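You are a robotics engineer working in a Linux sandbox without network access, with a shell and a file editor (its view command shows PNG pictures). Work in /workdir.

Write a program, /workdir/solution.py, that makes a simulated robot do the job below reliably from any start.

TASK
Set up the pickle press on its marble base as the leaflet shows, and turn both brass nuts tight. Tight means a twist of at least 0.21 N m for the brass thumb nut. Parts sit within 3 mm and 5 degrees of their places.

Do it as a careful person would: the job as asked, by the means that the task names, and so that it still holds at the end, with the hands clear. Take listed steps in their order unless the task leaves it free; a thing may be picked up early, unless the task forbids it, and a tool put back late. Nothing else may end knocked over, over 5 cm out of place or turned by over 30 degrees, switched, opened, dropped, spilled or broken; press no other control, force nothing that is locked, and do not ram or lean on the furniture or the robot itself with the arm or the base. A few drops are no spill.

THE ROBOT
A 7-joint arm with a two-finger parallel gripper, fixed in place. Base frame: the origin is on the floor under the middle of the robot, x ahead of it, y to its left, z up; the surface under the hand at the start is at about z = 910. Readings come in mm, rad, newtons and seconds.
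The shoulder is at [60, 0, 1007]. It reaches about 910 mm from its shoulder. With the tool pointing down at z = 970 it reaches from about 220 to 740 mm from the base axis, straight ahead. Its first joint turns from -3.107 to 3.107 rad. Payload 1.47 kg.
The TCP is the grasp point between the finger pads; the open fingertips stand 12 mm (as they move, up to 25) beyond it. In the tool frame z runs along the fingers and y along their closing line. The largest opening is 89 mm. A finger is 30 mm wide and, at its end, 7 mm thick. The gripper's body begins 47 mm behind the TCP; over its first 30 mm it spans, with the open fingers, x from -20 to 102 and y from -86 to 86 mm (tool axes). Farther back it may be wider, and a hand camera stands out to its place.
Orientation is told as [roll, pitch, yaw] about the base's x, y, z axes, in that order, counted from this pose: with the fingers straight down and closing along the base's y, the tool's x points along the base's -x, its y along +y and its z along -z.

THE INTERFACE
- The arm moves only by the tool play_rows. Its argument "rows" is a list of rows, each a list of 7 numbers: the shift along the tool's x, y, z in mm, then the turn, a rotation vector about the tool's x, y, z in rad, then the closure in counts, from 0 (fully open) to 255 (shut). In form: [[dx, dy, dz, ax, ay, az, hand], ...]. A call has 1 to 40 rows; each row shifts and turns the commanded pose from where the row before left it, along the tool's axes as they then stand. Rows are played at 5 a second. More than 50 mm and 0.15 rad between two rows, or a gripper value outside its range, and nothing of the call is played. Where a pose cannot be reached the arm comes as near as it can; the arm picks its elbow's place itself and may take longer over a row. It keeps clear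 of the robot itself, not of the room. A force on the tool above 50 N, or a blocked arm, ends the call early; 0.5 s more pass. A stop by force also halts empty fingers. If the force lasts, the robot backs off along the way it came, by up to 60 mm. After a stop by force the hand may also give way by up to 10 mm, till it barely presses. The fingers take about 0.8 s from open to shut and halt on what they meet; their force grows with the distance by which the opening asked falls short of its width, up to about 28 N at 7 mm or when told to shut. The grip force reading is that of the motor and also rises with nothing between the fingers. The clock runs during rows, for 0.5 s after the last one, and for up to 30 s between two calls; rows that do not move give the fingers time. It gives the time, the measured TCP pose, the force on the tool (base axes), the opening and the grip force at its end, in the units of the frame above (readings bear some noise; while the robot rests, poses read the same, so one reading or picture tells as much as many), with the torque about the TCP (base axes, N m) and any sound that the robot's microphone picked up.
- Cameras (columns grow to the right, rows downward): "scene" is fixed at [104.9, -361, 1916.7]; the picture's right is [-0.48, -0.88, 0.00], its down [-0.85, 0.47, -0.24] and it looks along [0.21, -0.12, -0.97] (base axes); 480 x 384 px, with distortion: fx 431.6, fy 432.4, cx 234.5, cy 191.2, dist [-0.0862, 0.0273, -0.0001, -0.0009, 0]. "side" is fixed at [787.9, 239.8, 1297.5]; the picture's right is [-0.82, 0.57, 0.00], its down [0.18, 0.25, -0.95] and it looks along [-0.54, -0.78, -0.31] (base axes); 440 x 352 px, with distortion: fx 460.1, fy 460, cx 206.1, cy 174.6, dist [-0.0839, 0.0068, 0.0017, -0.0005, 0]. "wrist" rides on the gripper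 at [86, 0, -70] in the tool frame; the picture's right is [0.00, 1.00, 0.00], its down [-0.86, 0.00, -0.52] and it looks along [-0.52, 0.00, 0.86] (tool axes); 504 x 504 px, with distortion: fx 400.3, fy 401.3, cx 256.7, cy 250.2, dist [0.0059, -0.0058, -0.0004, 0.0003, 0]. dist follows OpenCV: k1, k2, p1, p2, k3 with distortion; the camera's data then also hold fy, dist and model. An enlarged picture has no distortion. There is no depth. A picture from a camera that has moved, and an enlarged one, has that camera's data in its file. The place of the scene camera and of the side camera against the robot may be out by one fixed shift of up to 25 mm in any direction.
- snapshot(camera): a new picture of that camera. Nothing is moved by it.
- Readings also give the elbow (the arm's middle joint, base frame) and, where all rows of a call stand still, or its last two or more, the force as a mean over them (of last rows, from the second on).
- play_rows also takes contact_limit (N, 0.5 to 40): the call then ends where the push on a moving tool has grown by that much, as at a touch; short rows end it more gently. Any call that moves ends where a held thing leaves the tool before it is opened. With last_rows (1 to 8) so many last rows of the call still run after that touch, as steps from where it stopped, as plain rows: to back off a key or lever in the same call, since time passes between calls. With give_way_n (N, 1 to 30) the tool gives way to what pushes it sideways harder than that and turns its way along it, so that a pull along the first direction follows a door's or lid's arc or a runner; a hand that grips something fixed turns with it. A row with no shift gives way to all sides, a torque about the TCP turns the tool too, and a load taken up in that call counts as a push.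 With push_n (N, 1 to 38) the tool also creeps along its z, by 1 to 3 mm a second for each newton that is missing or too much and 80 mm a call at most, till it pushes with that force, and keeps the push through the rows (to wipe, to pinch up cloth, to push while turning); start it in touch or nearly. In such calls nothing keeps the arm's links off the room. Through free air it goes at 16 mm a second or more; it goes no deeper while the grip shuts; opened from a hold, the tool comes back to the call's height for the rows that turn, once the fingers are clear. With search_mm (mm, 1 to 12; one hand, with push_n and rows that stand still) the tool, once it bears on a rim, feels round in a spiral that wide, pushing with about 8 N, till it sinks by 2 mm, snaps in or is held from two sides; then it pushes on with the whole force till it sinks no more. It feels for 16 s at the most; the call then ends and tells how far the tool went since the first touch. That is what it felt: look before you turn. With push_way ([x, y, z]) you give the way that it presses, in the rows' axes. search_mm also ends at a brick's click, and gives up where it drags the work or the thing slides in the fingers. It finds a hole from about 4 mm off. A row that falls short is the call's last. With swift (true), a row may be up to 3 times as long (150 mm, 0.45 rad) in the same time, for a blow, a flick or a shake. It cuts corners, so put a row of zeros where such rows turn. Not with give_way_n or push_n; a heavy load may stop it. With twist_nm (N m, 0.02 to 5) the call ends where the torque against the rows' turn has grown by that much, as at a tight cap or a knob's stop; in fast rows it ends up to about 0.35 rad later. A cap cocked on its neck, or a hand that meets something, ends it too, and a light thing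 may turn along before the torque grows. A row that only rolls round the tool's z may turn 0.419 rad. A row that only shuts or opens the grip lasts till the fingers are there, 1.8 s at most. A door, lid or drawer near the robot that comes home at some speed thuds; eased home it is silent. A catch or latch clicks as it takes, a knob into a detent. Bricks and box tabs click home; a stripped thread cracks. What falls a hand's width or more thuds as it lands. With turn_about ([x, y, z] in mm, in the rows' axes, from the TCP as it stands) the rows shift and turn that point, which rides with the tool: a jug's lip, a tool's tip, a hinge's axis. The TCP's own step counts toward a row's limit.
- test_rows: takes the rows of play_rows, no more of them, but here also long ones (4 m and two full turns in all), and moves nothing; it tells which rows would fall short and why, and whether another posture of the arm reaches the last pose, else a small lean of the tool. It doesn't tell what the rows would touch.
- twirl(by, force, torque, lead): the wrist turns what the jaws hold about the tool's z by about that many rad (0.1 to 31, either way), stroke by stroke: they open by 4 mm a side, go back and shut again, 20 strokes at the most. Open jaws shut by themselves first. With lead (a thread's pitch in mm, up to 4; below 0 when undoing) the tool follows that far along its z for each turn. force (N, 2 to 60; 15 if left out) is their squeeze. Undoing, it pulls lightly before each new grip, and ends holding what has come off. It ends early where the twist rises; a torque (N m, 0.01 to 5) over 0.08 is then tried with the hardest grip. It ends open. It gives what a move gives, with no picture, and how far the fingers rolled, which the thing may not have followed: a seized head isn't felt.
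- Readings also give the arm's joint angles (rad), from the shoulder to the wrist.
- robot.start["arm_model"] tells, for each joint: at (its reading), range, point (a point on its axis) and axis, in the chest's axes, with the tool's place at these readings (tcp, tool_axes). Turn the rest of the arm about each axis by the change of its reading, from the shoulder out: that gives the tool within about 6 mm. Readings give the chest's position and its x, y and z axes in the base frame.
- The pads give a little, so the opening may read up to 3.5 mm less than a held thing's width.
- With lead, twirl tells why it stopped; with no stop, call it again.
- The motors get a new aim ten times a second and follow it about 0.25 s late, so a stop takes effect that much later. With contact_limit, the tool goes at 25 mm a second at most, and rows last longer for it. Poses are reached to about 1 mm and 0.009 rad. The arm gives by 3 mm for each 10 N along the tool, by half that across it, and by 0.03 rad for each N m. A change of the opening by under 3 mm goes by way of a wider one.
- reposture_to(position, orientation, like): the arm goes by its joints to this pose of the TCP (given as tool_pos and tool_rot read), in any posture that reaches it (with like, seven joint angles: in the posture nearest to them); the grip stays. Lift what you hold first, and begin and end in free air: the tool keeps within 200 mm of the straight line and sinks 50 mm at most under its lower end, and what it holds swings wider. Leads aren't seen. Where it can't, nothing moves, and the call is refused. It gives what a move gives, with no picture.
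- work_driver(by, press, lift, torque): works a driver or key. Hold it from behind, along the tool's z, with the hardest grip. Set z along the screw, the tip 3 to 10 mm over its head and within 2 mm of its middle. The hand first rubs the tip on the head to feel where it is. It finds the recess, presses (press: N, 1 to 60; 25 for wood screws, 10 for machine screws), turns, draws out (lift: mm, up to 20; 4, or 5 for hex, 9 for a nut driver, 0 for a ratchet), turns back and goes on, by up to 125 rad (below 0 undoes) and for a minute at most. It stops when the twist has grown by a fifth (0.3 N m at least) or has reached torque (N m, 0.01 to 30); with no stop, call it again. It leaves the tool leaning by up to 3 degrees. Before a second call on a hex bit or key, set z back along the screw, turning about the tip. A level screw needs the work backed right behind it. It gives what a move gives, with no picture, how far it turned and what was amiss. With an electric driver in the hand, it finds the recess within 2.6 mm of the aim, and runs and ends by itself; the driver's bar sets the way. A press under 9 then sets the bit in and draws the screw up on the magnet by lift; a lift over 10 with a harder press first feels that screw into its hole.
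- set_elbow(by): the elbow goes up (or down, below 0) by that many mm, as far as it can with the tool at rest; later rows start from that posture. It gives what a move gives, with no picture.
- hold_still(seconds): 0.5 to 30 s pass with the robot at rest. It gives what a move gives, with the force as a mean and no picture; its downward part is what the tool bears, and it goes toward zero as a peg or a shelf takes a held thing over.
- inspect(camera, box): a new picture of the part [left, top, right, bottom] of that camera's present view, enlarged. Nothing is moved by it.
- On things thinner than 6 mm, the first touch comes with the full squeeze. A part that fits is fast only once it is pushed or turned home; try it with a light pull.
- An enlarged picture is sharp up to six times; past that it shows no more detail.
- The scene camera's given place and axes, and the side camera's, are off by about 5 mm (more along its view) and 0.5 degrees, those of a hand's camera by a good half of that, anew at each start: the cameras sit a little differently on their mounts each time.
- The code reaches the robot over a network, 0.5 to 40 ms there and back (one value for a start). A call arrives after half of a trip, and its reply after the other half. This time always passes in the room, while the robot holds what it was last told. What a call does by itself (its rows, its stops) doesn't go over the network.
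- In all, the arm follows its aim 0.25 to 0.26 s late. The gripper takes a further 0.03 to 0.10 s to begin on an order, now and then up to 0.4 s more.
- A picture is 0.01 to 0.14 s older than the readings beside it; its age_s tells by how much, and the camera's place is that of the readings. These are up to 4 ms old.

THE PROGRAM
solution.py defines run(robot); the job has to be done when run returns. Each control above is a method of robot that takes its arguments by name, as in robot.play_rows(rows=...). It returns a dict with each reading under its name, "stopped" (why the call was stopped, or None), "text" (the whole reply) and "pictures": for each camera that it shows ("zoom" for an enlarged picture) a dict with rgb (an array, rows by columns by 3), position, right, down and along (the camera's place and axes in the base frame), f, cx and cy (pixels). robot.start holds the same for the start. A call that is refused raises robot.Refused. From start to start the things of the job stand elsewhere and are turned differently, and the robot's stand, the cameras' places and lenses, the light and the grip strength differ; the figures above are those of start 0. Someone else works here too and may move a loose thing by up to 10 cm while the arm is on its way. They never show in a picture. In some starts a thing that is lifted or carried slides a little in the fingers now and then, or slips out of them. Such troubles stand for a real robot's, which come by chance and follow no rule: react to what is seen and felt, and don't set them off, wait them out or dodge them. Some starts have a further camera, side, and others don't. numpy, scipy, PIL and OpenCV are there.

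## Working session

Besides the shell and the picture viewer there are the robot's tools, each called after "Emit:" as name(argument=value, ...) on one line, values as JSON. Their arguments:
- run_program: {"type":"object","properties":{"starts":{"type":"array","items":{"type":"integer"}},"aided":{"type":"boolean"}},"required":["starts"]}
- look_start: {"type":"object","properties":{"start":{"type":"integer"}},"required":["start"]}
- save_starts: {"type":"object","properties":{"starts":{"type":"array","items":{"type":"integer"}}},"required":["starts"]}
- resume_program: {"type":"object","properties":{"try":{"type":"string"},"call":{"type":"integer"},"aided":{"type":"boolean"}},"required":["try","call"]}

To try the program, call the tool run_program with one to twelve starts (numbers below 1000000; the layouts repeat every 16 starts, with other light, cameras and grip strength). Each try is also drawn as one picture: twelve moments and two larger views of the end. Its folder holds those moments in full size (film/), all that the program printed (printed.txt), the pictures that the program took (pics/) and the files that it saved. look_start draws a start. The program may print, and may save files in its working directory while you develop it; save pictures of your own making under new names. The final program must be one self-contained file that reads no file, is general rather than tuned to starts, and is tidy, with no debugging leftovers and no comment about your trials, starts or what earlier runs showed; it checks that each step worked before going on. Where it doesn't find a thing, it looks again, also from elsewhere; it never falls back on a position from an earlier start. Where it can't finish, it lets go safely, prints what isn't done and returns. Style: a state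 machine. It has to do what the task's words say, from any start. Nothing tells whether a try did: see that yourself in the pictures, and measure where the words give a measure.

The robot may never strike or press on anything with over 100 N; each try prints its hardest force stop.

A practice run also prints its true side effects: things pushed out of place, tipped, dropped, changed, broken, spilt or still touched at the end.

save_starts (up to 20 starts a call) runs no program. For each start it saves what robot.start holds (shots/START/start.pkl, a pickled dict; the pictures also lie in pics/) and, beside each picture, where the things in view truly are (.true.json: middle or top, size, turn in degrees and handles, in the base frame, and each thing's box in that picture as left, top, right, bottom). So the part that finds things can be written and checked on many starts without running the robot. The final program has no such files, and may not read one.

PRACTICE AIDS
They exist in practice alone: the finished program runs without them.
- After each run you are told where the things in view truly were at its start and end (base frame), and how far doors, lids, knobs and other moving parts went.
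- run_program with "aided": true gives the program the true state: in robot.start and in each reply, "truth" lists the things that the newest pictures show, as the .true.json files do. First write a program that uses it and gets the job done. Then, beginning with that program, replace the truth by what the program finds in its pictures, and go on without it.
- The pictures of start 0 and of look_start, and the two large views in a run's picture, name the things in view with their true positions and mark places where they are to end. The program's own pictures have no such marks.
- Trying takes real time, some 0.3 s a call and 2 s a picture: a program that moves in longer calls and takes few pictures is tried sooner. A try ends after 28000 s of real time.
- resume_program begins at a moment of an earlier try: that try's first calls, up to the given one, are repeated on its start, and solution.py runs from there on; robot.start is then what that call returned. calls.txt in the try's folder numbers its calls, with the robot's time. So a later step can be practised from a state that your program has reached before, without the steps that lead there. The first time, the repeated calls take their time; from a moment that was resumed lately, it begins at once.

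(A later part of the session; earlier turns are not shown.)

Emit:
run_program(starts=[142,143,144,145,146,147,148,149,150,151,152,153])

```text
start 142: the program ran to its end; ended at 617 s after 221 calls; force stops 0; side effects: none; picture: runs/041_start142/film.png
truly, at the start (base frame, mm): press base middle [340.0, -449.0, 985.0], turned -43.0 degrees; drip dish middle [611.0, -352.0, 934.0], turned -135.0 degrees; cucumber basket middle [467.0, -284.0, 955.0], turned -129.0 degrees; wooden pressing plate middle [304.0, -661.0, 940.0], turned -138.0 degrees; green pressing block middle [243.0, -601.0, 942.0], turned -138.0 degrees; cross bar middle [186.0, -677.0, 939.0], turned -48.0 degrees; brass thumb nut middle [225.0, -532.0, 930.0], turned -138.0 degrees; brass thumb nut middle [179.0, -574.0, 930.0], turned -138.0 degrees; blender plug middle [-53.0, -562.0, 1060.0], turned 135.0 degrees; bar board middle [233.0, -635.0, 920.0], turned -138.0 degrees; bowl cupboard drawer middle [237.0, -484.0, 786.0], slid to 0.0 (shut 0.0, open 475.0)
truly, at the end (base frame, mm): press base middle [340.0, -449.0, 985.0], turned -43.0 degrees; drip dish middle [340.0, -449.0, 946.0], turned -133.0 degrees; cucumber basket middle [341.0, -449.0, 972.0], turned -128.0 degrees; wooden pressing plate middle [341.0, -449.0, 1001.0], turned -136.0 degrees; green pressing block middle [342.0, -450.0, 1014.0], turned -136.0 degrees; cross bar middle [341.0, -449.0, 1044.0], turned -43.0 degrees; brass thumb nut middle [403.0, -507.0, 1061.0], turned 121.0 degrees; brass thumb nut middle [277.0, -390.0, 1061.0], turned 128.0 degrees; bar board middle [233.0, -635.0, 920.0], turned -138.0 degrees; pickle press leaflet middle [544.0, -615.0, 1055.0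], turned -135.0 degrees; dish board middle [554.0, -335.0, 916.0], turned -135.0 degrees; blender plug middle [-53.0, -562.0, 1060.0], turned 135.0 degrees; bowl cupboard drawer middle [237.0, -484.0, 786.0], slid to 0.0 (shut 0.0, open 475.0)
truly, parts that move: bowl cupboard drawer slides from 0 (shut) to 475 (open) mm: 0 at the start, 0 to 0 on the way, 0 at the end; cancel button slides from 0 (shut) to 2 (open) mm: -0 at the start, -0 to -0 on the way, -0 at the end; browning dial turns from 0 (shut) to 250 (open) degrees: 0 at the start, 0 to 0 on the way, 0 at the end; toaster lever slides from 0 (shut) to 48 (open) mm: -0 at the start, -0 to -0 on the way, -0 at the end; blender speed dial turns from 0 (shut) to 120 (open) degrees: 0 at the start, 0 to 0 on the way, 0 at the end
The press is set up and both nuts are tight.

start 143: the program ran to its end; ended at 608 s after 213 calls; force stops 0; side effects: none; picture: runs/041_start143/film.png
truly, at the start (base frame, mm): press base middle [530.0, -30.0, 985.0], turned -90.0 degrees; drip dish middle [572.0, 231.0, 934.0], turned -84.0 degrees; cucumber basket middle [443.0, 185.0, 955.0], turned 85.0 degrees; wooden pressing plate middle [596.0, -205.0, 940.0], turned -90.0 degrees; green pressing block middle [511.0, -210.0, 942.0], turned -90.0 degrees; cross bar middle [530.0, -303.0, 939.0], turned 0.0 degrees; brass thumb nut middle [448.0, -178.0, 930.0], turned -90.0 degrees; brass thumb nut middle [435.0, -236.0, 930.0], turned 86.0 degrees; dish board middle [523.0, 198.0, 916.0], turned -84.0 degrees
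truly, at the end (base frame, mm): press base middle [530.0, -30.0, 985.0], turned -90.0 degrees; drip dish middle [530.0, -29.0, 946.0], turned -82.0 degrees; cucumber basket middle [530.0, -30.0, 972.0], turned 90.0 degrees; wooden pressing plate middle [530.0, -30.0, 1001.0], turned -90.0 degrees; green pressing block middle [530.0, -30.0, 1014.0], turned -89.0 degrees; cross bar middle [530.0, -30.0, 1044.0], turned 90.0 degrees; brass thumb nut middle [530.0, -116.0, 1061.0], turned 179.0 degrees; brass thumb nut middle [530.0, 56.0, 1061.0], turned -8.0 degrees; pickle press leaflet middle [719.0, 0.0, 1055.0], turned -90.0 degrees; dish board middle [523.0, 198.0, 916.0], turned -84.0 degrees; cancel button middle [807.0, 185.0, 987.0], slid to -0.0 (shut 0.0, open 2.0); browning dial middle [802.0, 184.0, 948.0], turned to 0.0 degrees (shut 0.0, open 250.0); bar board middle [530.0, -240.0, 920.0], turned -90.0 degrees; nearly spent towel roll middle [838.0, -22.0, 932.0], turned -82.0 degrees; toaster lever middle [875.0, 189.0, 1020.0], slid to -0.0 (shut 0.0, open 48.0); wine glass middle [798.0, -268.0, 1032.0], turned -90.0 degrees
truly, parts that move: bowl cupboard drawer slides from 0 (shut) to 475 (open) mm: 0 at the start, 0 to 0 on the way, 0 at the end; cancel button slides from 0 (shut) to 2 (open) mm: -0 at the start, -0 to -0 on the way, -0 at the end; browning dial turns from 0 (shut) to 250 (open) degrees: 0 at the start, 0 to 0 on the way, 0 at the end; toaster lever slides from 0 (shut) to 48 (open) mm: -0 at the start, -0 to -0 on the way, -0 at the end
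The press is set up and both nuts are tight.

start 144: the program ran to its end; ended at 702 s after 267 calls; force stops 0; side effects: none; picture: runs/041_start144/film.png
truly, at the start (base frame, mm): press base middle [389.0, -502.0, 985.0], turned -135.0 degrees; drip dish middle [584.0, -340.0, 934.0], turned -143.0 degrees; cucumber basket middle [469.0, -283.0, 955.0], turned -143.0 degrees; wooden pressing plate middle [278.0, -688.0, 940.0], turned -138.0 degrees; green pressing block middle [217.0, -628.0, 942.0], turned -138.0 degrees; cross bar middle [161.0, -704.0, 939.0], turned -48.0 degrees; brass thumb nut middle [199.0, -560.0, 930.0], turned -138.0 degrees; brass thumb nut middle [153.0, -601.0, 930.0], turned -138.0 degrees; dish board middle [531.0, -316.0, 916.0], turned -143.0 degrees
truly, at the end (base frame, mm): press base middle [389.0, -502.0, 985.0], turned -135.0 degrees; drip dish middle [389.0, -502.0, 946.0], turned -159.0 degrees; cucumber basket middle [389.0, -503.0, 972.0], turned -144.0 degrees; wooden pressing plate middle [390.0, -503.0, 1001.0], turned -138.0 degrees; green pressing block middle [390.0, -503.0, 1014.0], turned -140.0 degrees; cross bar middle [389.0, -503.0, 1044.0], turned 45.0 degrees; brass thumb nut middle [450.0, -441.0, 1061.0], turned 129.0 degrees; brass thumb nut middle [328.0, -563.0, 1061.0], turned 130.0 degrees; pickle press leaflet middle [553.0, -597.0, 1055.0], turned -135.0 degrees; bar board middle [208.0, -663.0, 920.0], turned -138.0 degrees; blender plug middle [-53.0, -562.0, 1060.0], turned 135.0 degrees; blender cord middle [153.0, -765.0, 925.0]; dish board middle [531.0, -316.0, 916.0], turned -143.0 degrees; bowl cupboard drawer middle [237.0, -484.0, 786.0],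 slid to 0.0 (shut 0.0, open 475.0); wine glass middle [410.0, -860.0, 1032.0], turned -135.0 degrees
truly, parts that move: cancel button slides from 0 (shut) to 2 (open) mm: -0 at the start, -0 to -0 on the way, -0 at the end; browning dial turns from 0 (shut) to 250 (open) degrees: 0 at the start, 0 to 0 on the way, 0 at the end; bowl cupboard drawer slides from 0 (shut) to 475 (open) mm: 0 at the start, 0 to 0 on the way, 0 at the end; toaster lever slides from 0 (shut) to 48 (open) mm: -0 at the start, -0 to -0 on the way, -0 at the end; blender speed dial turns from 0 (shut) to 120 (open) degrees: 0 at the start, 0 to 0 on the way, 0 at the end
pressing plate: the fingers met something on their way down
pressing plate: it is no longer where it was
The press is set up and both nuts are tight.

start 145: the program ran to its end; ended at 647 s after 234 calls; force stops 0; side effects: none; picture: runs/041_start145/film.png
truly, at the start (base frame, mm): press base middle [389.0, -502.0, 985.0], turned -135.0 degrees; drip dish middle [594.0, -370.0, 934.0], turned -135.0 degrees; cucumber basket middle [469.0, -289.0, 955.0], turned -162.0 degrees; wooden pressing plate middle [287.0, -677.0, 940.0], turned -134.0 degrees; green pressing block middle [190.0, -645.0, 942.0], turned -142.0 degrees; cross bar middle [172.0, -702.0, 939.0], turned -44.0 degrees; brass thumb nut middle [209.0, -584.0, 930.0], turned -62.0 degrees; brass thumb nut middle [156.0, -600.0, 930.0], turned -134.0 degrees; blender plug middle [-53.0, -562.0, 1060.0], turned 135.0 degrees; dish board middle [537.0, -353.0, 916.0], turned -135.0 degrees
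truly, at the end (base frame, mm): press base middle [389.0, -502.0, 985.0], turned -135.0 degrees; drip dish middle [389.0, -502.0, 946.0], turned -135.0 degrees; cucumber basket middle [390.0, -502.0, 972.0], turned -162.0 degrees; wooden pressing plate middle [389.0, -502.0, 1001.0], turned -134.0 degrees; green pressing block middle [389.0, -502.0, 1014.0], turned -127.0 degrees; cross bar middle [389.0, -501.0, 1044.0], turned 45.0 degrees; brass thumb nut middle [328.0, -563.0, 1061.0], turned -154.0 degrees; brass thumb nut middle [450.0, -441.0, 1061.0], turned 132.0 degrees; pickle press leaflet middle [544.0, -615.0, 1055.0], turned -135.0 degrees; bar board middle [215.0, -657.0, 920.0], turned -134.0 degrees; blender plug middle [-53.0, -562.0, 1060.0], turned 135.0 degrees; dish board middle [537.0, -353.0, 916.0], turned -135.0 degrees; blender cord middle [153.0, -765.0, 925.0]; bowl cupboard drawer middle [237.0, -484.0, 786.0], slid to 0.0 (shut 0.0, open 475.0); wine glass middle [410.0, -860.0, 1032.0], turned -135.0 degrees
truly, parts that move: cancel button slides from 0 (shut) to 2 (open) mm: -0 at the start, -0 to -0 on the way, -0 at the end; browning dial turns from 0 (shut) to 250 (open) degrees: 0 at the start, 0 to 0 on the way, 0 at the end; bowl cupboard drawer slides from 0 (shut) to 475 (open) mm: 0 at the start, 0 to 0 on the way, 0 at the end; toaster lever slides from 0 (shut) to 48 (open) mm: -0 at the start, -0 to -0 on the way, -0 at the end; blender speed dial turns from 0 (shut) to 120 (open) degrees: 0 at the start, 0 to 0 on the way, 0 at the end
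The press is set up and both nuts are tight.

start 146: the program ran to its end; ended at 673 s after 247 calls; force stops 0; side effects: none; picture: runs/041_start146/film.png
truly, at the start (base frame, mm): press base middle [354.0, -424.0, 985.0], turned 139.0 degrees; drip dish middle [594.0, -371.0, 934.0], turned -135.0 degrees; cucumber basket middle [454.0, -300.0, 955.0], turned 105.0 degrees; wooden pressing plate middle [298.0, -673.0, 940.0], turned -134.0 degrees; green pressing block middle [233.0, -618.0, 942.0], turned -134.0 degrees; cross bar middle [183.0, -699.0, 939.0], turned -44.0 degrees; brass thumb nut middle [287.0, -518.0, 918.0], turned -57.0 degrees; brass thumb nut middle [164.0, -615.0, 930.0], turned -128.0 degrees; blender plug middle [-53.0, -562.0, 1060.0], turned 135.0 degrees
truly, at the end (base frame, mm): press base middle [355.0, -424.0, 985.0], turned 139.0 degrees; drip dish middle [354.0, -423.0, 946.0], turned -131.0 degrees; cucumber basket middle [356.0, -423.0, 972.0], turned 134.0 degrees; wooden pressing plate middle [356.0, -424.0, 1001.0], turned -130.0 degrees; green pressing block middle [356.0, -424.0, 1014.0], turned -115.0 degrees; cross bar middle [355.0, -423.0, 1044.0], turned -41.0 degrees; brass thumb nut middle [419.0, -480.0, 1061.0], turned -162.0 degrees; brass thumb nut middle [290.0, -367.0, 1061.0], turned 142.0 degrees; dish board middle [537.0, -354.0, 916.0], turned -135.0 degrees; pickle press leaflet middle [544.0, -615.0, 1055.0], turned -135.0 degrees; bar board middle [226.0, -653.0, 920.0], turned -134.0 degrees; blender plug middle [-53.0, -562.0, 1060.0], turned 135.0 degrees; bowl cupboard drawer middle [237.0, -484.0, 786.0], slid to 0.0 (shut 0.0, open 475.0)
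truly, parts that move: bowl cupboard drawer slides from 0 (shut) to 475 (open) mm: 0 at the start, 0 to 0 on the way, 0 at the end; cancel button slides from 0 (shut) to 2 (open) mm: -0 at the start, -0 to -0 on the way, -0 at the end; browning dial turns from 0 (shut) to 250 (open) degrees: 0 at the start, 0 to 0 on the way, 0 at the end; toaster lever slides from 0 (shut) to 48 (open) mm: -0 at the start, -0 to -0 on the way, -0 at the end
cucumber basket: it slipped out of the fingers
thumb nut: the fingers met something on their way down
The press is set up and both nuts are tight.

start 147: the program ran to its end; ended at 615 s after 214 calls; force stops 0; side effects: none; picture: runs/041_start147/film.png
truly, at the start (base frame, mm): press base middle [389.0, -502.0, 985.0], turned -135.0 degrees; drip dish middle [594.0, -370.0, 934.0], turned -135.0 degrees; cucumber basket middle [472.0, -330.0, 955.0], turned -135.0 degrees; wooden pressing plate middle [312.0, -672.0, 940.0], turned -135.0 degrees; green pressing block middle [248.0, -616.0, 942.0], turned -135.0 degrees; cross bar middle [196.0, -695.0, 939.0], turned -45.0 degrees; brass thumb nut middle [226.0, -549.0, 930.0], turned -135.0 degrees; brass thumb nut middle [175.0, -584.0, 930.0], turned -1.0 degrees; dish board middle [537.0, -353.0, 916.0], turned -135.0 degrees
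truly, at the end (base frame, mm): press base middle [389.0, -502.0, 985.0], turned -135.0 degrees; drip dish middle [390.0, -501.0, 946.0], turned -134.0 degrees; cucumber basket middle [389.0, -501.0, 972.0], turned -136.0 degrees; wooden pressing plate middle [390.0, -502.0, 1001.0], turned -135.0 degrees; green pressing block middle [390.0, -501.0, 1014.0], turned -135.0 degrees; cross bar middle [389.0, -502.0, 1044.0], turned 45.0 degrees; brass thumb nut middle [450.0, -441.0, 1061.0], turned 134.0 degrees; brass thumb nut middle [328.0, -563.0, 1061.0], turned -93.0 degrees; bar board middle [241.0, -650.0, 920.0], turned -135.0 degrees; pickle press leaflet middle [544.0, -615.0, 1055.0], turned -135.0 degrees; blender plug middle [-53.0, -562.0, 1060.0], turned 135.0 degrees; dish board middle [537.0, -353.0, 916.0], turned -135.0 degrees; blender cord middle [153.0, -765.0, 925.0]; bowl cupboard drawer middle [237.0, -484.0, 786.0], slid to 0.0 (shut 0.0, open 475.0); wine glass middle [410.0, -860.0, 1032.0], turned -135.0 degrees
truly, parts that move: cancel button slides from 0 (shut) to 2 (open) mm: -0 at the start, -0 to -0 on the way, -0 at the end; browning dial turns from 0 (shut) to 250 (open) degrees: 0 at the start, 0 to 0 on the way, 0 at the end; bowl cupboard drawer slides from 0 (shut) to 475 (open) mm: 0 at the start, 0 to 0 on the way, 0 at the end; blender speed dial turns from 0 (shut) to 120 (open) degrees: 0 at the start, 0 to 0 on the way, 0 at the end; blender drive turns from 0 (shut) to 180 (open) degrees: -0 at the start, -0 to -0 on the way, -0 at the end; toaster lever slides from 0 (shut) to 48 (open) mm: -0 at the start, -0 to -0 on the way, -0 at the end
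The press is set up and both nuts are tight.

start 148: the program ran to its end; ended at 655 s after 235 calls; force stops 0; side effects: none; picture: runs/041_start148/film.png
truly, at the start (base frame, mm): press base middle [389.0, -502.0, 985.0], turned -135.0 degrees; drip dish middle [594.0, -370.0, 934.0], turned -135.0 degrees; cucumber basket middle [467.0, -298.0, 955.0], turned -29.0 degrees; wooden pressing plate middle [295.0, -679.0, 940.0], turned -132.0 degrees; green pressing block middle [229.0, -626.0, 942.0], turned -132.0 degrees; cross bar middle [181.0, -707.0, 939.0], turned -42.0 degrees; brass thumb nut middle [204.0, -560.0, 930.0], turned -132.0 degrees; brass thumb nut middle [150.0, -600.0, 930.0], turned -13.0 degrees; dish board middle [537.0, -353.0, 916.0], turned -135.0 degrees
truly, at the end (base frame, mm): press base middle [389.0, -502.0, 985.0], turned -135.0 degrees; drip dish middle [388.0, -502.0, 946.0], turned -134.0 degrees; cucumber basket middle [388.0, -503.0, 972.0], turned -29.0 degrees; wooden pressing plate middle [389.0, -502.0, 1001.0], turned -133.0 degrees; green pressing block middle [389.0, -503.0, 1014.0], turned -133.0 degrees; cross bar middle [388.0, -501.0, 1044.0], turned 45.0 degrees; brass thumb nut middle [450.0, -441.0, 1061.0], turned 134.0 degrees; brass thumb nut middle [327.0, -562.0, 1061.0], turned -107.0 degrees; pickle press leaflet middle [544.0, -615.0, 1055.0], turned -135.0 degrees; bar board middle [223.0, -661.0, 920.0], turned -132.0 degrees; blender plug middle [-53.0, -562.0, 1060.0], turned 135.0 degrees; dish board middle [537.0, -353.0, 916.0], turned -135.0 degrees; blender cord middle [153.0, -765.0, 925.0]; wine glass middle [410.0, -860.0, 1032.0], turned -135.0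 degrees
truly, parts that move: browning dial turns from 0 (shut) to 250 (open) degrees: 0 at the start, 0 to 0 on the way, 0 at the end; toaster lever slides from 0 (shut) to 48 (open) mm: -0 at the start, -0 to -0 on the way, -0 at the end; blender speed dial turns from 0 (shut) to 120 (open) degrees: 0 at the start, 0 to 0 on the way, 0 at the end
The press is set up and both nuts are tight.

start 149: the program ran to its end; ended at 618 s after 221 calls; force stops 0; side effects: none; picture: runs/041_start149/film.png
truly, at the start (base frame, mm): press base middle [389.0, -431.0, 985.0], turned -135.0 degrees; drip dish middle [594.0, -300.0, 934.0], turned -135.0 degrees; cucumber basket middle [499.0, -182.0, 955.0], turned -141.0 degrees; wooden pressing plate middle [312.0, -602.0, 940.0], turned -135.0 degrees; green pressing block middle [222.0, -566.0, 942.0], turned -55.0 degrees; cross bar middle [196.0, -624.0, 939.0], turned -45.0 degrees; brass thumb nut middle [208.0, -475.0, 930.0], turned -81.0 degrees; brass thumb nut middle [183.0, -522.0, 930.0], turned -135.0 degrees; dish board middle [537.0, -283.0, 916.0], turned -135.0 degrees
truly, at the end (base frame, mm): press base middle [389.0, -431.0, 985.0], turned -135.0 degrees; drip dish middle [388.0, -432.0, 946.0], turned -135.0 degrees; cucumber basket middle [390.0, -431.0, 972.0], turned -141.0 degrees; wooden pressing plate middle [389.0, -431.0, 1001.0], turned -131.0 degrees; green pressing block middle [389.0, -431.0, 1014.0], turned -55.0 degrees; cross bar middle [389.0, -432.0, 1044.0], turned -135.0 degrees; brass thumb nut middle [450.0, -371.0, 1061.0], turned -174.0 degrees; brass thumb nut middle [328.0, -492.0, 1061.0], turned 131.0 degrees; pickle press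 leaflet middle [544.0, -544.0, 1055.0], turned -135.0 degrees; bar board middle [241.0, -580.0, 920.0], turned -135.0 degrees; wine glass middle [410.0, -789.0, 1032.0], turned -135.0 degrees; blender cord middle [153.0, -694.0, 925.0]; blender plug middle [-53.0, -491.0, 1060.0], turned 135.0 degrees; dish board middle [537.0, -283.0, 916.0], turned -135.0 degrees; bowl cupboard drawer middle [237.0, -413.0, 786.0], slid to 0.0 (shut 0.0, open 475.0); nearly spent towel roll middle [613.0, -644.0, 932.0], turned -127.0 degrees
truly, parts that move: bowl cupboard drawer slides from 0 (shut) to 475 (open) mm: 0 at the start, 0 to 0 on the way, 0 at the end; blender speed dial turns from 0 (shut) to 120 (open) degrees: 0 at the start, 0 to 0 on the way, 0 at the end
The press is set up and both nuts are tight.

start 150: the program ran to its end; ended at 836 s after 320 calls; force stops 0; side effects: none; picture: runs/041_start150/film.png
truly, at the start (base frame, mm): press base middle [473.0, 357.0, 985.0], turned 54.0 degrees; drip dish middle [348.0, 605.0, 934.0], turned -40.0 degrees; cucumber basket middle [248.0, 509.0, 955.0], turned -39.0 degrees; wooden pressing plate middle [651.0, 296.0, 940.0], turned -43.0 degrees; green pressing block middle [597.0, 230.0, 942.0], turned -43.0 degrees; cross bar middle [698.0, 141.0, 919.0], turned 46.0 degrees; brass thumb nut middle [641.0, 196.0, 930.0], turned -46.0 degrees; brass thumb nut middle [606.0, 149.0, 930.0], turned 130.0 degrees; blender plug middle [562.0, -53.0, 1060.0], turned -135.0 degrees; dish board middle [336.0, 547.0, 916.0], turned -40.0 degrees; bar board middle [632.0, 224.0, 920.0], turned -43.0 degrees; bowl cupboard drawer middle [484.0, 237.0, 786.0], slid to 0.0 (shut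 0.0, open 475.0); pickle press leaflet middle [615.0, 544.0, 1055.0], turned -45.0 degrees
truly, at the end (base frame, mm): press base middle [473.0, 357.0, 985.0], turned 54.0 degrees; drip dish middle [473.0, 357.0, 946.0], turned -45.0 degrees; cucumber basket middle [473.0, 357.0, 972.0], turned -45.0 degrees; wooden pressing plate middle [473.0, 357.0, 1001.0], turned -50.0 degrees; green pressing block middle [473.0, 357.0, 1014.0], turned -50.0 degrees; cross bar middle [472.0, 357.0, 1044.0], turned 54.0 degrees; brass thumb nut middle [524.0, 426.0, 1061.0], turned -132.0 degrees; brass thumb nut middle [422.0, 288.0, 1061.0], turned 30.0 degrees; bar board middle [632.0, 224.0, 920.0], turned -43.0 degrees; pickle press leaflet middle [615.0, 544.0, 1055.0], turned -45.0 degrees; dish board middle [336.0, 547.0, 916.0], turned -40.0 degrees; blender plug middle [562.0, -53.0, 1060.0], turned -135.0 degrees; bowl cupboard drawer middle [484.0, 237.0, 786.0], slid to 0.0 (shut 0.0, open 475.0); blender cord middle [765.0, 153.0, 925.0]
truly, parts that move: bowl cupboard drawer slides from 0 (shut) to 475 (open) mm: 0 at the start, 0 to 0 on the way, 0 at the end; cancel button slides from 0 (shut) to 2 (open) mm: -0 at the start, -0 to -0 on the way, -0 at the end; browning dial turns from 0 (shut) to 250 (open) degrees: 0 at the start, 0 to 0 on the way, 0 at the end; toaster lever slides from 0 (shut) to 48 (open) mm: -0 at the start, -0 to -0 on the way, -0 at the end
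drip dish: it slipped out of the fingers
drip dish: the fingers met something on their way down
thumb nut: the fingers met something on their way down
thumb nut: the fingers met something on their way down
The press is set up and both nuts are tight.

start 151: the program ran to its end; ended at 606 s after 219 calls; force stops 0; side effects: none; picture: runs/041_start151/film.png
truly, at the start (base frame, mm): press base middle [341.0, -396.0, 985.0], turned 130.0 degrees; drip dish middle [583.0, -268.0, 934.0], turned -132.0 degrees; cucumber basket middle [458.0, -236.0, 955.0], turned -132.0 degrees; wooden pressing plate middle [296.0, -602.0, 940.0], turned -138.0 degrees; green pressing block middle [236.0, -543.0, 942.0], turned -138.0 degrees; cross bar middle [179.0, -619.0, 939.0], turned -48.0 degrees; brass thumb nut middle [217.0, -474.0, 930.0], turned -138.0 degrees; brass thumb nut middle [171.0, -516.0, 930.0], turned -138.0 degrees; dish board middle [525.0, -255.0, 916.0], turned -132.0 degrees; pickle press leaflet middle [544.0, -544.0, 1055.0], turned -135.0 degrees; cancel button middle [737.0, -476.0, 987.0], slid to -0.0 (shut 0.0, open 2.0); browning dial middle [733.0, -473.0, 948.0], turned to 0.0 degrees (shut 0.0, open 250.0)
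truly, at the end (base frame, mm): press base middle [341.0, -396.0, 985.0], turned 130.0 degrees; drip dish middle [341.0, -397.0, 946.0], turned -136.0 degrees; cucumber basket middle [342.0, -396.0, 972.0], turned -137.0 degrees; wooden pressing plate middle [341.0, -396.0, 1001.0], turned -143.0 degrees; green pressing block middle [341.0, -396.0, 1014.0], turned -144.0 degrees; cross bar middle [341.0, -396.0, 1044.0], turned -50.0 degrees; brass thumb nut middle [396.0, -462.0, 1061.0], turned 124.0 degrees; brass thumb nut middle [286.0, -330.0, 1061.0], turned 124.0 degrees; dish board middle [525.0, -255.0, 916.0], turned -132.0 degrees; pickle press leaflet middle [544.0, -544.0, 1055.0], turned -135.0 degrees; bar board middle [226.0, -577.0, 920.0], turned -138.0 degrees; blender plug middle [-53.0, -491.0, 1060.0], turned 135.0 degrees; bowl cupboard drawer middle [237.0, -413.0, 786.0], slid to 0.0 (shut 0.0, open 475.0)
truly, parts that move: cancel button slides from 0 (shut) to 2 (open) mm: -0 at the start, -0 to -0 on the way, -0 at the end; browning dial turns from 0 (shut) to 250 (open) degrees: 0 at the start, 0 to 0 on the way, 0 at the end; bowl cupboard drawer slides from 0 (shut) to 475 (open) mm: 0 at the start, 0 to 0 on the way, 0 at the end; toaster lever slides from 0 (shut) to 48 (open) mm: -0 at the start, -0 to -0 on the way, -0 at the end; blender speed dial turns from 0 (shut) to 120 (open) degrees: 0 at the start, 0 to 0 on the way, 0 at the end
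The press is set up and both nuts are tight.

start 152: the program ran to its end; ended at 635 s after 240 calls; force stops 0; side effects: none; picture: runs/041_start152/film.png
truly, at the start (base frame, mm): press base middle [389.0, -502.0, 985.0], turned -135.0 degrees; drip dish middle [594.0, -371.0, 934.0], turned -135.0 degrees; cucumber basket middle [502.0, -250.0, 955.0], turned 26.0 degrees; wooden pressing plate middle [312.0, -672.0, 940.0], turned -135.0 degrees; green pressing block middle [225.0, -634.0, 942.0], turned 37.0 degrees; cross bar middle [196.0, -695.0, 939.0], turned -45.0 degrees; brass thumb nut middle [247.0, -573.0, 930.0], turned 146.0 degrees; brass thumb nut middle [177.0, -577.0, 930.0], turned 158.0 degrees; blender plug middle [-53.0, -562.0, 1060.0], turned 135.0 degrees; bar board middle [240.0, -651.0, 920.0], turned -135.0 degrees; bowl cupboard drawer middle [237.0, -484.0, 786.0], slid to 0.0 (shut 0.0, open 475.0); blender cord middle [153.0, -765.0, 925.0]; pickle press leaflet middle [544.0, -615.0, 1055.0], turned -135.0 degrees
truly, at the end (base frame, mm): press base middle [389.0, -502.0, 985.0], turned -135.0 degrees; drip dish middle [388.0, -502.0, 946.0], turned -110.0 degrees; cucumber basket middle [389.0, -502.0, 972.0], turned 25.0 degrees; wooden pressing plate middle [390.0, -502.0, 1001.0], turned -150.0 degrees; green pressing block middle [390.0, -502.0, 1014.0], turned 53.0 degrees; cross bar middle [389.0, -502.0, 1044.0], turned 45.0 degrees; brass thumb nut middle [450.0, -441.0, 1061.0], turned 53.0 degrees; brass thumb nut middle [328.0, -563.0, 1061.0], turned 63.0 degrees; bar board middle [240.0, -651.0, 920.0], turned -135.0 degrees; pickle press leaflet middle [544.0, -615.0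, 1055.0], turned -135.0 degrees; blender plug middle [-53.0, -562.0, 1060.0], turned 135.0 degrees; dish board middle [537.0, -354.0, 916.0], turned -135.0 degrees; blender cord middle [153.0, -765.0, 925.0]; bowl cupboard drawer middle [237.0, -484.0, 786.0], slid to 0.0 (shut 0.0, open 475.0); wine glass middle [410.0, -860.0, 1032.0], turned -135.0 degrees
truly, parts that move: bowl cupboard drawer slides from 0 (shut) to 475 (open) mm: 0 at the start, 0 to 0 on the way, 0 at the end; cancel button slides from 0 (shut) to 2 (open) mm: -0 at the start, -0 to -0 on the way, -0 at the end; browning dial turns from 0 (shut) to 250 (open) degrees: 0 at the start, 0 to 0 on the way, 0 at the end; toaster lever slides from 0 (shut) to 48 (open) mm: -0 at the start, -0 to -0 on the way, -0 at the end
drip dish: it cannot be made out between the fingers
drip dish: it slipped out of the fingers
The press is set up and both nuts are tight.

start 153: the program ran to its end; ended at 624 s after 215 calls; force stops 0; side effects: none; picture: runs/041_start153/film.png
truly, at the start (base frame, mm): press base middle [328.0, -390.0, 985.0], turned -39.0 degrees; drip dish middle [583.0, -307.0, 934.0], turned -136.0 degrees; cucumber basket middle [418.0, -254.0, 955.0], turned -160.0 degrees; wooden pressing plate middle [297.0, -606.0, 940.0], turned -133.0 degrees; green pressing block middle [255.0, -524.0, 942.0], turned -47.0 degrees; cross bar middle [182.0, -632.0, 939.0], turned -43.0 degrees; brass thumb nut middle [208.0, -485.0, 930.0], turned -133.0 degrees; brass thumb nut middle [165.0, -530.0, 930.0], turned -133.0 degrees; blender plug middle [-53.0, -491.0, 1060.0], turned 135.0 degrees; bar board middle [225.0, -586.0, 920.0], turned -133.0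 degrees; bowl cupboard drawer middle [237.0, -413.0, 786.0], slid to 0.0 (shut 0.0, open 475.0); dish board middle [527.0, -289.0, 916.0], turned -136.0 degrees; pickle press leaflet middle [544.0, -544.0, 1055.0], turned -135.0 degrees
truly, at the end (base frame, mm): press base middle [328.0, -390.0, 985.0], turned -39.0 degrees; drip dish middle [328.0, -390.0, 946.0], turned -131.0 degrees; cucumber basket middle [327.0, -391.0, 972.0], turned -154.0 degrees; wooden pressing plate middle [327.0, -390.0, 1001.0], turned -143.0 degrees; green pressing block middle [327.0, -390.0, 1014.0], turned -42.0 degrees; cross bar middle [328.0, -390.0, 1044.0], turned -39.0 degrees; brass thumb nut middle [394.0, -445.0, 1061.0], turned 142.0 degrees; brass thumb nut middle [261.0, -336.0, 1061.0], turned 144.0 degrees; bar board middle [225.0, -586.0, 920.0], turned -133.0 degrees; blender plug middle [-53.0, -491.0, 1060.0], turned 135.0 degrees; dish board middle [527.0, -289.0, 916.0], turned -136.0 degrees; pickle press leaflet middle [544.0, -544.0, 1055.0], turned -135.0 degrees; bowl cupboard drawer middle [237.0, -413.0, 786.0], slid to 0.0 (shut 0.0, open 475.0)
truly, parts that move: bowl cupboard drawer slides from 0 (shut) to 475 (open) mm: 0 at the start, 0 to 0 on the way, 0 at the end; cancel button slides from 0 (shut) to 2 (open) mm: -0 at the start, -0 to -0 on the way, -0 at the end; browning dial turns from 0 (shut) to 250 (open) degrees: 0 at the start, 0 to 0 on the way, 0 at the end; toaster lever slides from 0 (shut) to 48 (open) mm: -0 at the start, -0 to -0 on the way, -0 at the end; blender speed dial turns from 0 (shut) to 120 (open) degrees: 0 at the start, 0 to 0 on the way, 0 at the end
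The press is set up and both nuts are tight.
```

```bash
cd /workdir && ls runs/041_start142 runs/041_start142/film | head -50; grep -n twirl runs/041_start142/calls.txt | head; ls runs/041_start142/pics | head -5; ls runs/041_start142/pics | grep -c true
```

```text
runs/041_start142:
calls.txt
film
film.png
pics
printed.txt
solution.py

runs/041_start142/film:
00_0s.png
01_21s.png
02_74s.png
03_93s.png
04_113s.png
05_135s.png
06_166s.png
07_197s.png
08_233s.png
09_273s.png
10_468s.png
11_617s.png
185:185 354.4 s twirl
186:186 420.7 s twirl
187:187 436.4 s twirl
214:214 531.0 s twirl
215:215 597.3 s twirl
216:216 611.4 s twirl
000_scene.json
000_scene.png
000_side.json
000_side.png
000_wrist.json
0
```

View /workdir/runs/041_start150/film.png

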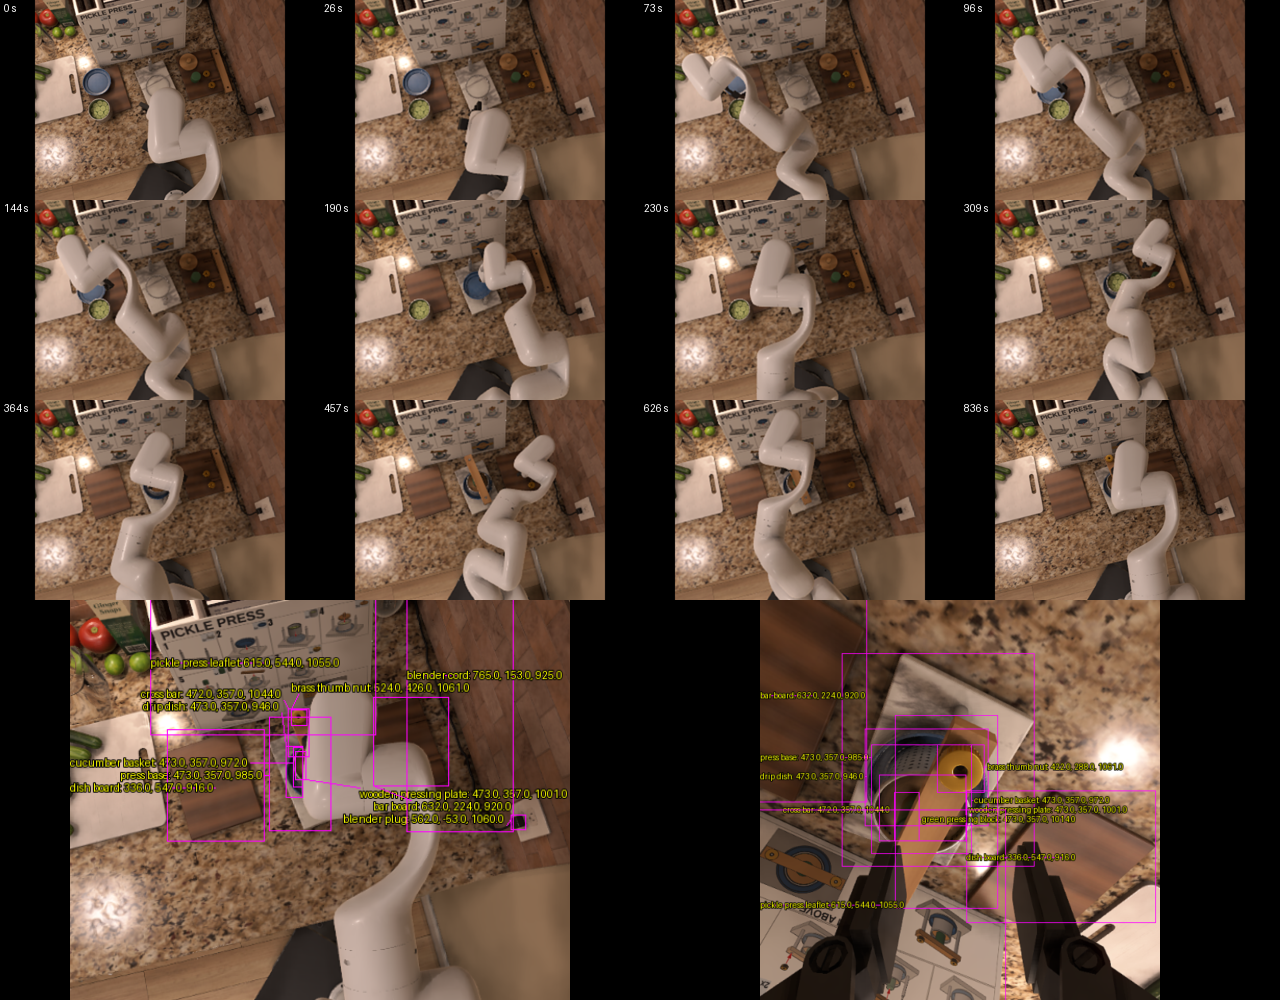

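```bash
cd /workdir && cat /tmp/sh1.py; awk '$2>430' runs/041_start150/calls.txt | awk '{printf "%s:%s:%s  ", $1,$2,$4} END{print ""}' | fold -w 200; ls runs/041_start150/pics | grep png | tail -42 | tr '\n' ' '
```

```text
import sys, cv2, numpy as np
run=sys.argv[1]; names=sys.argv[3:]
ims=[]
for n in names:
    im=cv2.imread(f'runs/{run}/pics/{n}.png'); im=cv2.resize(im,(440,440))
    cv2.putText(im,n,(5,20),0,0.6,(0,0,255),2); ims.append(im)
while len(ims)%4: ims.append(np.zeros_like(ims[0]))
cv2.imwrite(sys.argv[2],np.vstack([np.hstack(ims[i:i+4]) for i in range(0,len(ims),4)]))
226:430.1:play_rows  227:431.1:play_rows  228:431.1:snapshot  229:432.3:play_rows  230:433.6:play_rows  231:434.5:reposture_to  232:438.1:play_rows  233:438.2:snapshot  234:440.9:play_rows  235:443.0:
play_rows  236:443.1:inspect  237:443.4:snapshot  238:445.2:play_rows  239:448.1:play_rows  240:449.0:reposture_to  241:449.0:inspect  242:450.4:play_rows  243:451.1:reposture_to  244:453.7:play_rows 
 245:453.7:inspect  246:455.7:play_rows  247:457.2:play_rows  248:459.7:play_rows  249:462.6:play_rows  250:463.5:reposture_to  251:463.5:inspect  252:465.2:snapshot  253:467.4:play_rows  254:468.1:pl
ay_rows  255:468.9:reposture_to  256:470.0:play_rows  257:470.0:inspect  258:472.9:play_rows  259:474.2:play_rows  260:475.0:reposture_to  261:534.8:twirl  262:594.2:twirl  263:616.2:twirl  264:624.0:
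twirl  265:626.2:play_rows  266:626.2:inspect  267:627.2:snapshot  268:628.6:play_rows  269:631.5:play_rows  270:632.3:reposture_to  271:632.3:inspect  272:633.7:play_rows  273:634.5:reposture_to  274
:637.1:play_rows  275:638.2:play_rows  276:639.3:play_rows  277:640.2:play_rows  278:642.3:play_rows  279:643.5:play_rows  280:645.7:play_rows  281:646.5:reposture_to  282:646.5:inspect  283:647.9:pla
y_rows  284:648.6:reposture_to  285:651.3:play_rows  286:652.3:play_rows  287:653.3:play_rows  288:654.2:play_rows  289:656.4:play_rows  290:657.6:play_rows  291:659.7:play_rows  292:660.5:reposture_t
o  293:660.5:inspect  294:661.8:play_rows  295:662.5:reposture_to  296:665.0:play_rows  297:665.0:inspect  298:667.6:play_rows  299:669.2:play_rows  300:671.6:play_rows  301:674.6:play_rows  302:675.4
:reposture_to  303:675.4:inspect  304:677.2:snapshot  305:678.2:play_rows  306:679.7:play_rows  307:680.5:reposture_to  308:681.6:play_rows  309:681.6:inspect  310:684.0:play_rows  311:685.1:play_rows
  312:685.8:reposture_to  313:747.7:twirl  314:814.7:twirl  315:830.7:twirl  316:832.8:play_rows  317:832.9:inspect  318:833.4:snapshot  319:835.7:play_rows  320:836.4:reposture_to  
172_wrist.png 176_zoom.png 181_zoom.png 187_zoom.png 188_wrist.png 194_zoom.png 197_zoom.png 198_wrist.png 202_zoom.png 206_zoom.png 213_zoom.png 214_wrist.png 219_zoom.png 223_zoom.png 224_wrist.png 228_zoom.png 235_zoom.png 236_wrist.png 240_wrist.png 245_wrist.png 251_wrist.png 252_wrist.png 258_wrist.png 264_wrist.png 267_zoom.png 268_wrist.png 272_zoom.png 276_zoom.png 283_zoom.png 284_wrist.png 289_zoom.png 301_zoom.png 302_wrist.png 306_zoom.png 317_zoom.png 329_zoom.png 333_zoom.png 339_zoom.png 340_wrist.png 345_zoom.png 355_zoom.png 356_wrist.png 
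```

```bash
cd /workdir && python3 /tmp/sh1.py 041_start150 /tmp/o150.png 301_zoom 302_wrist 306_zoom 317_zoom 329_zoom 333_zoom 339_zoom 355_zoom
```

```text
(no output)
```

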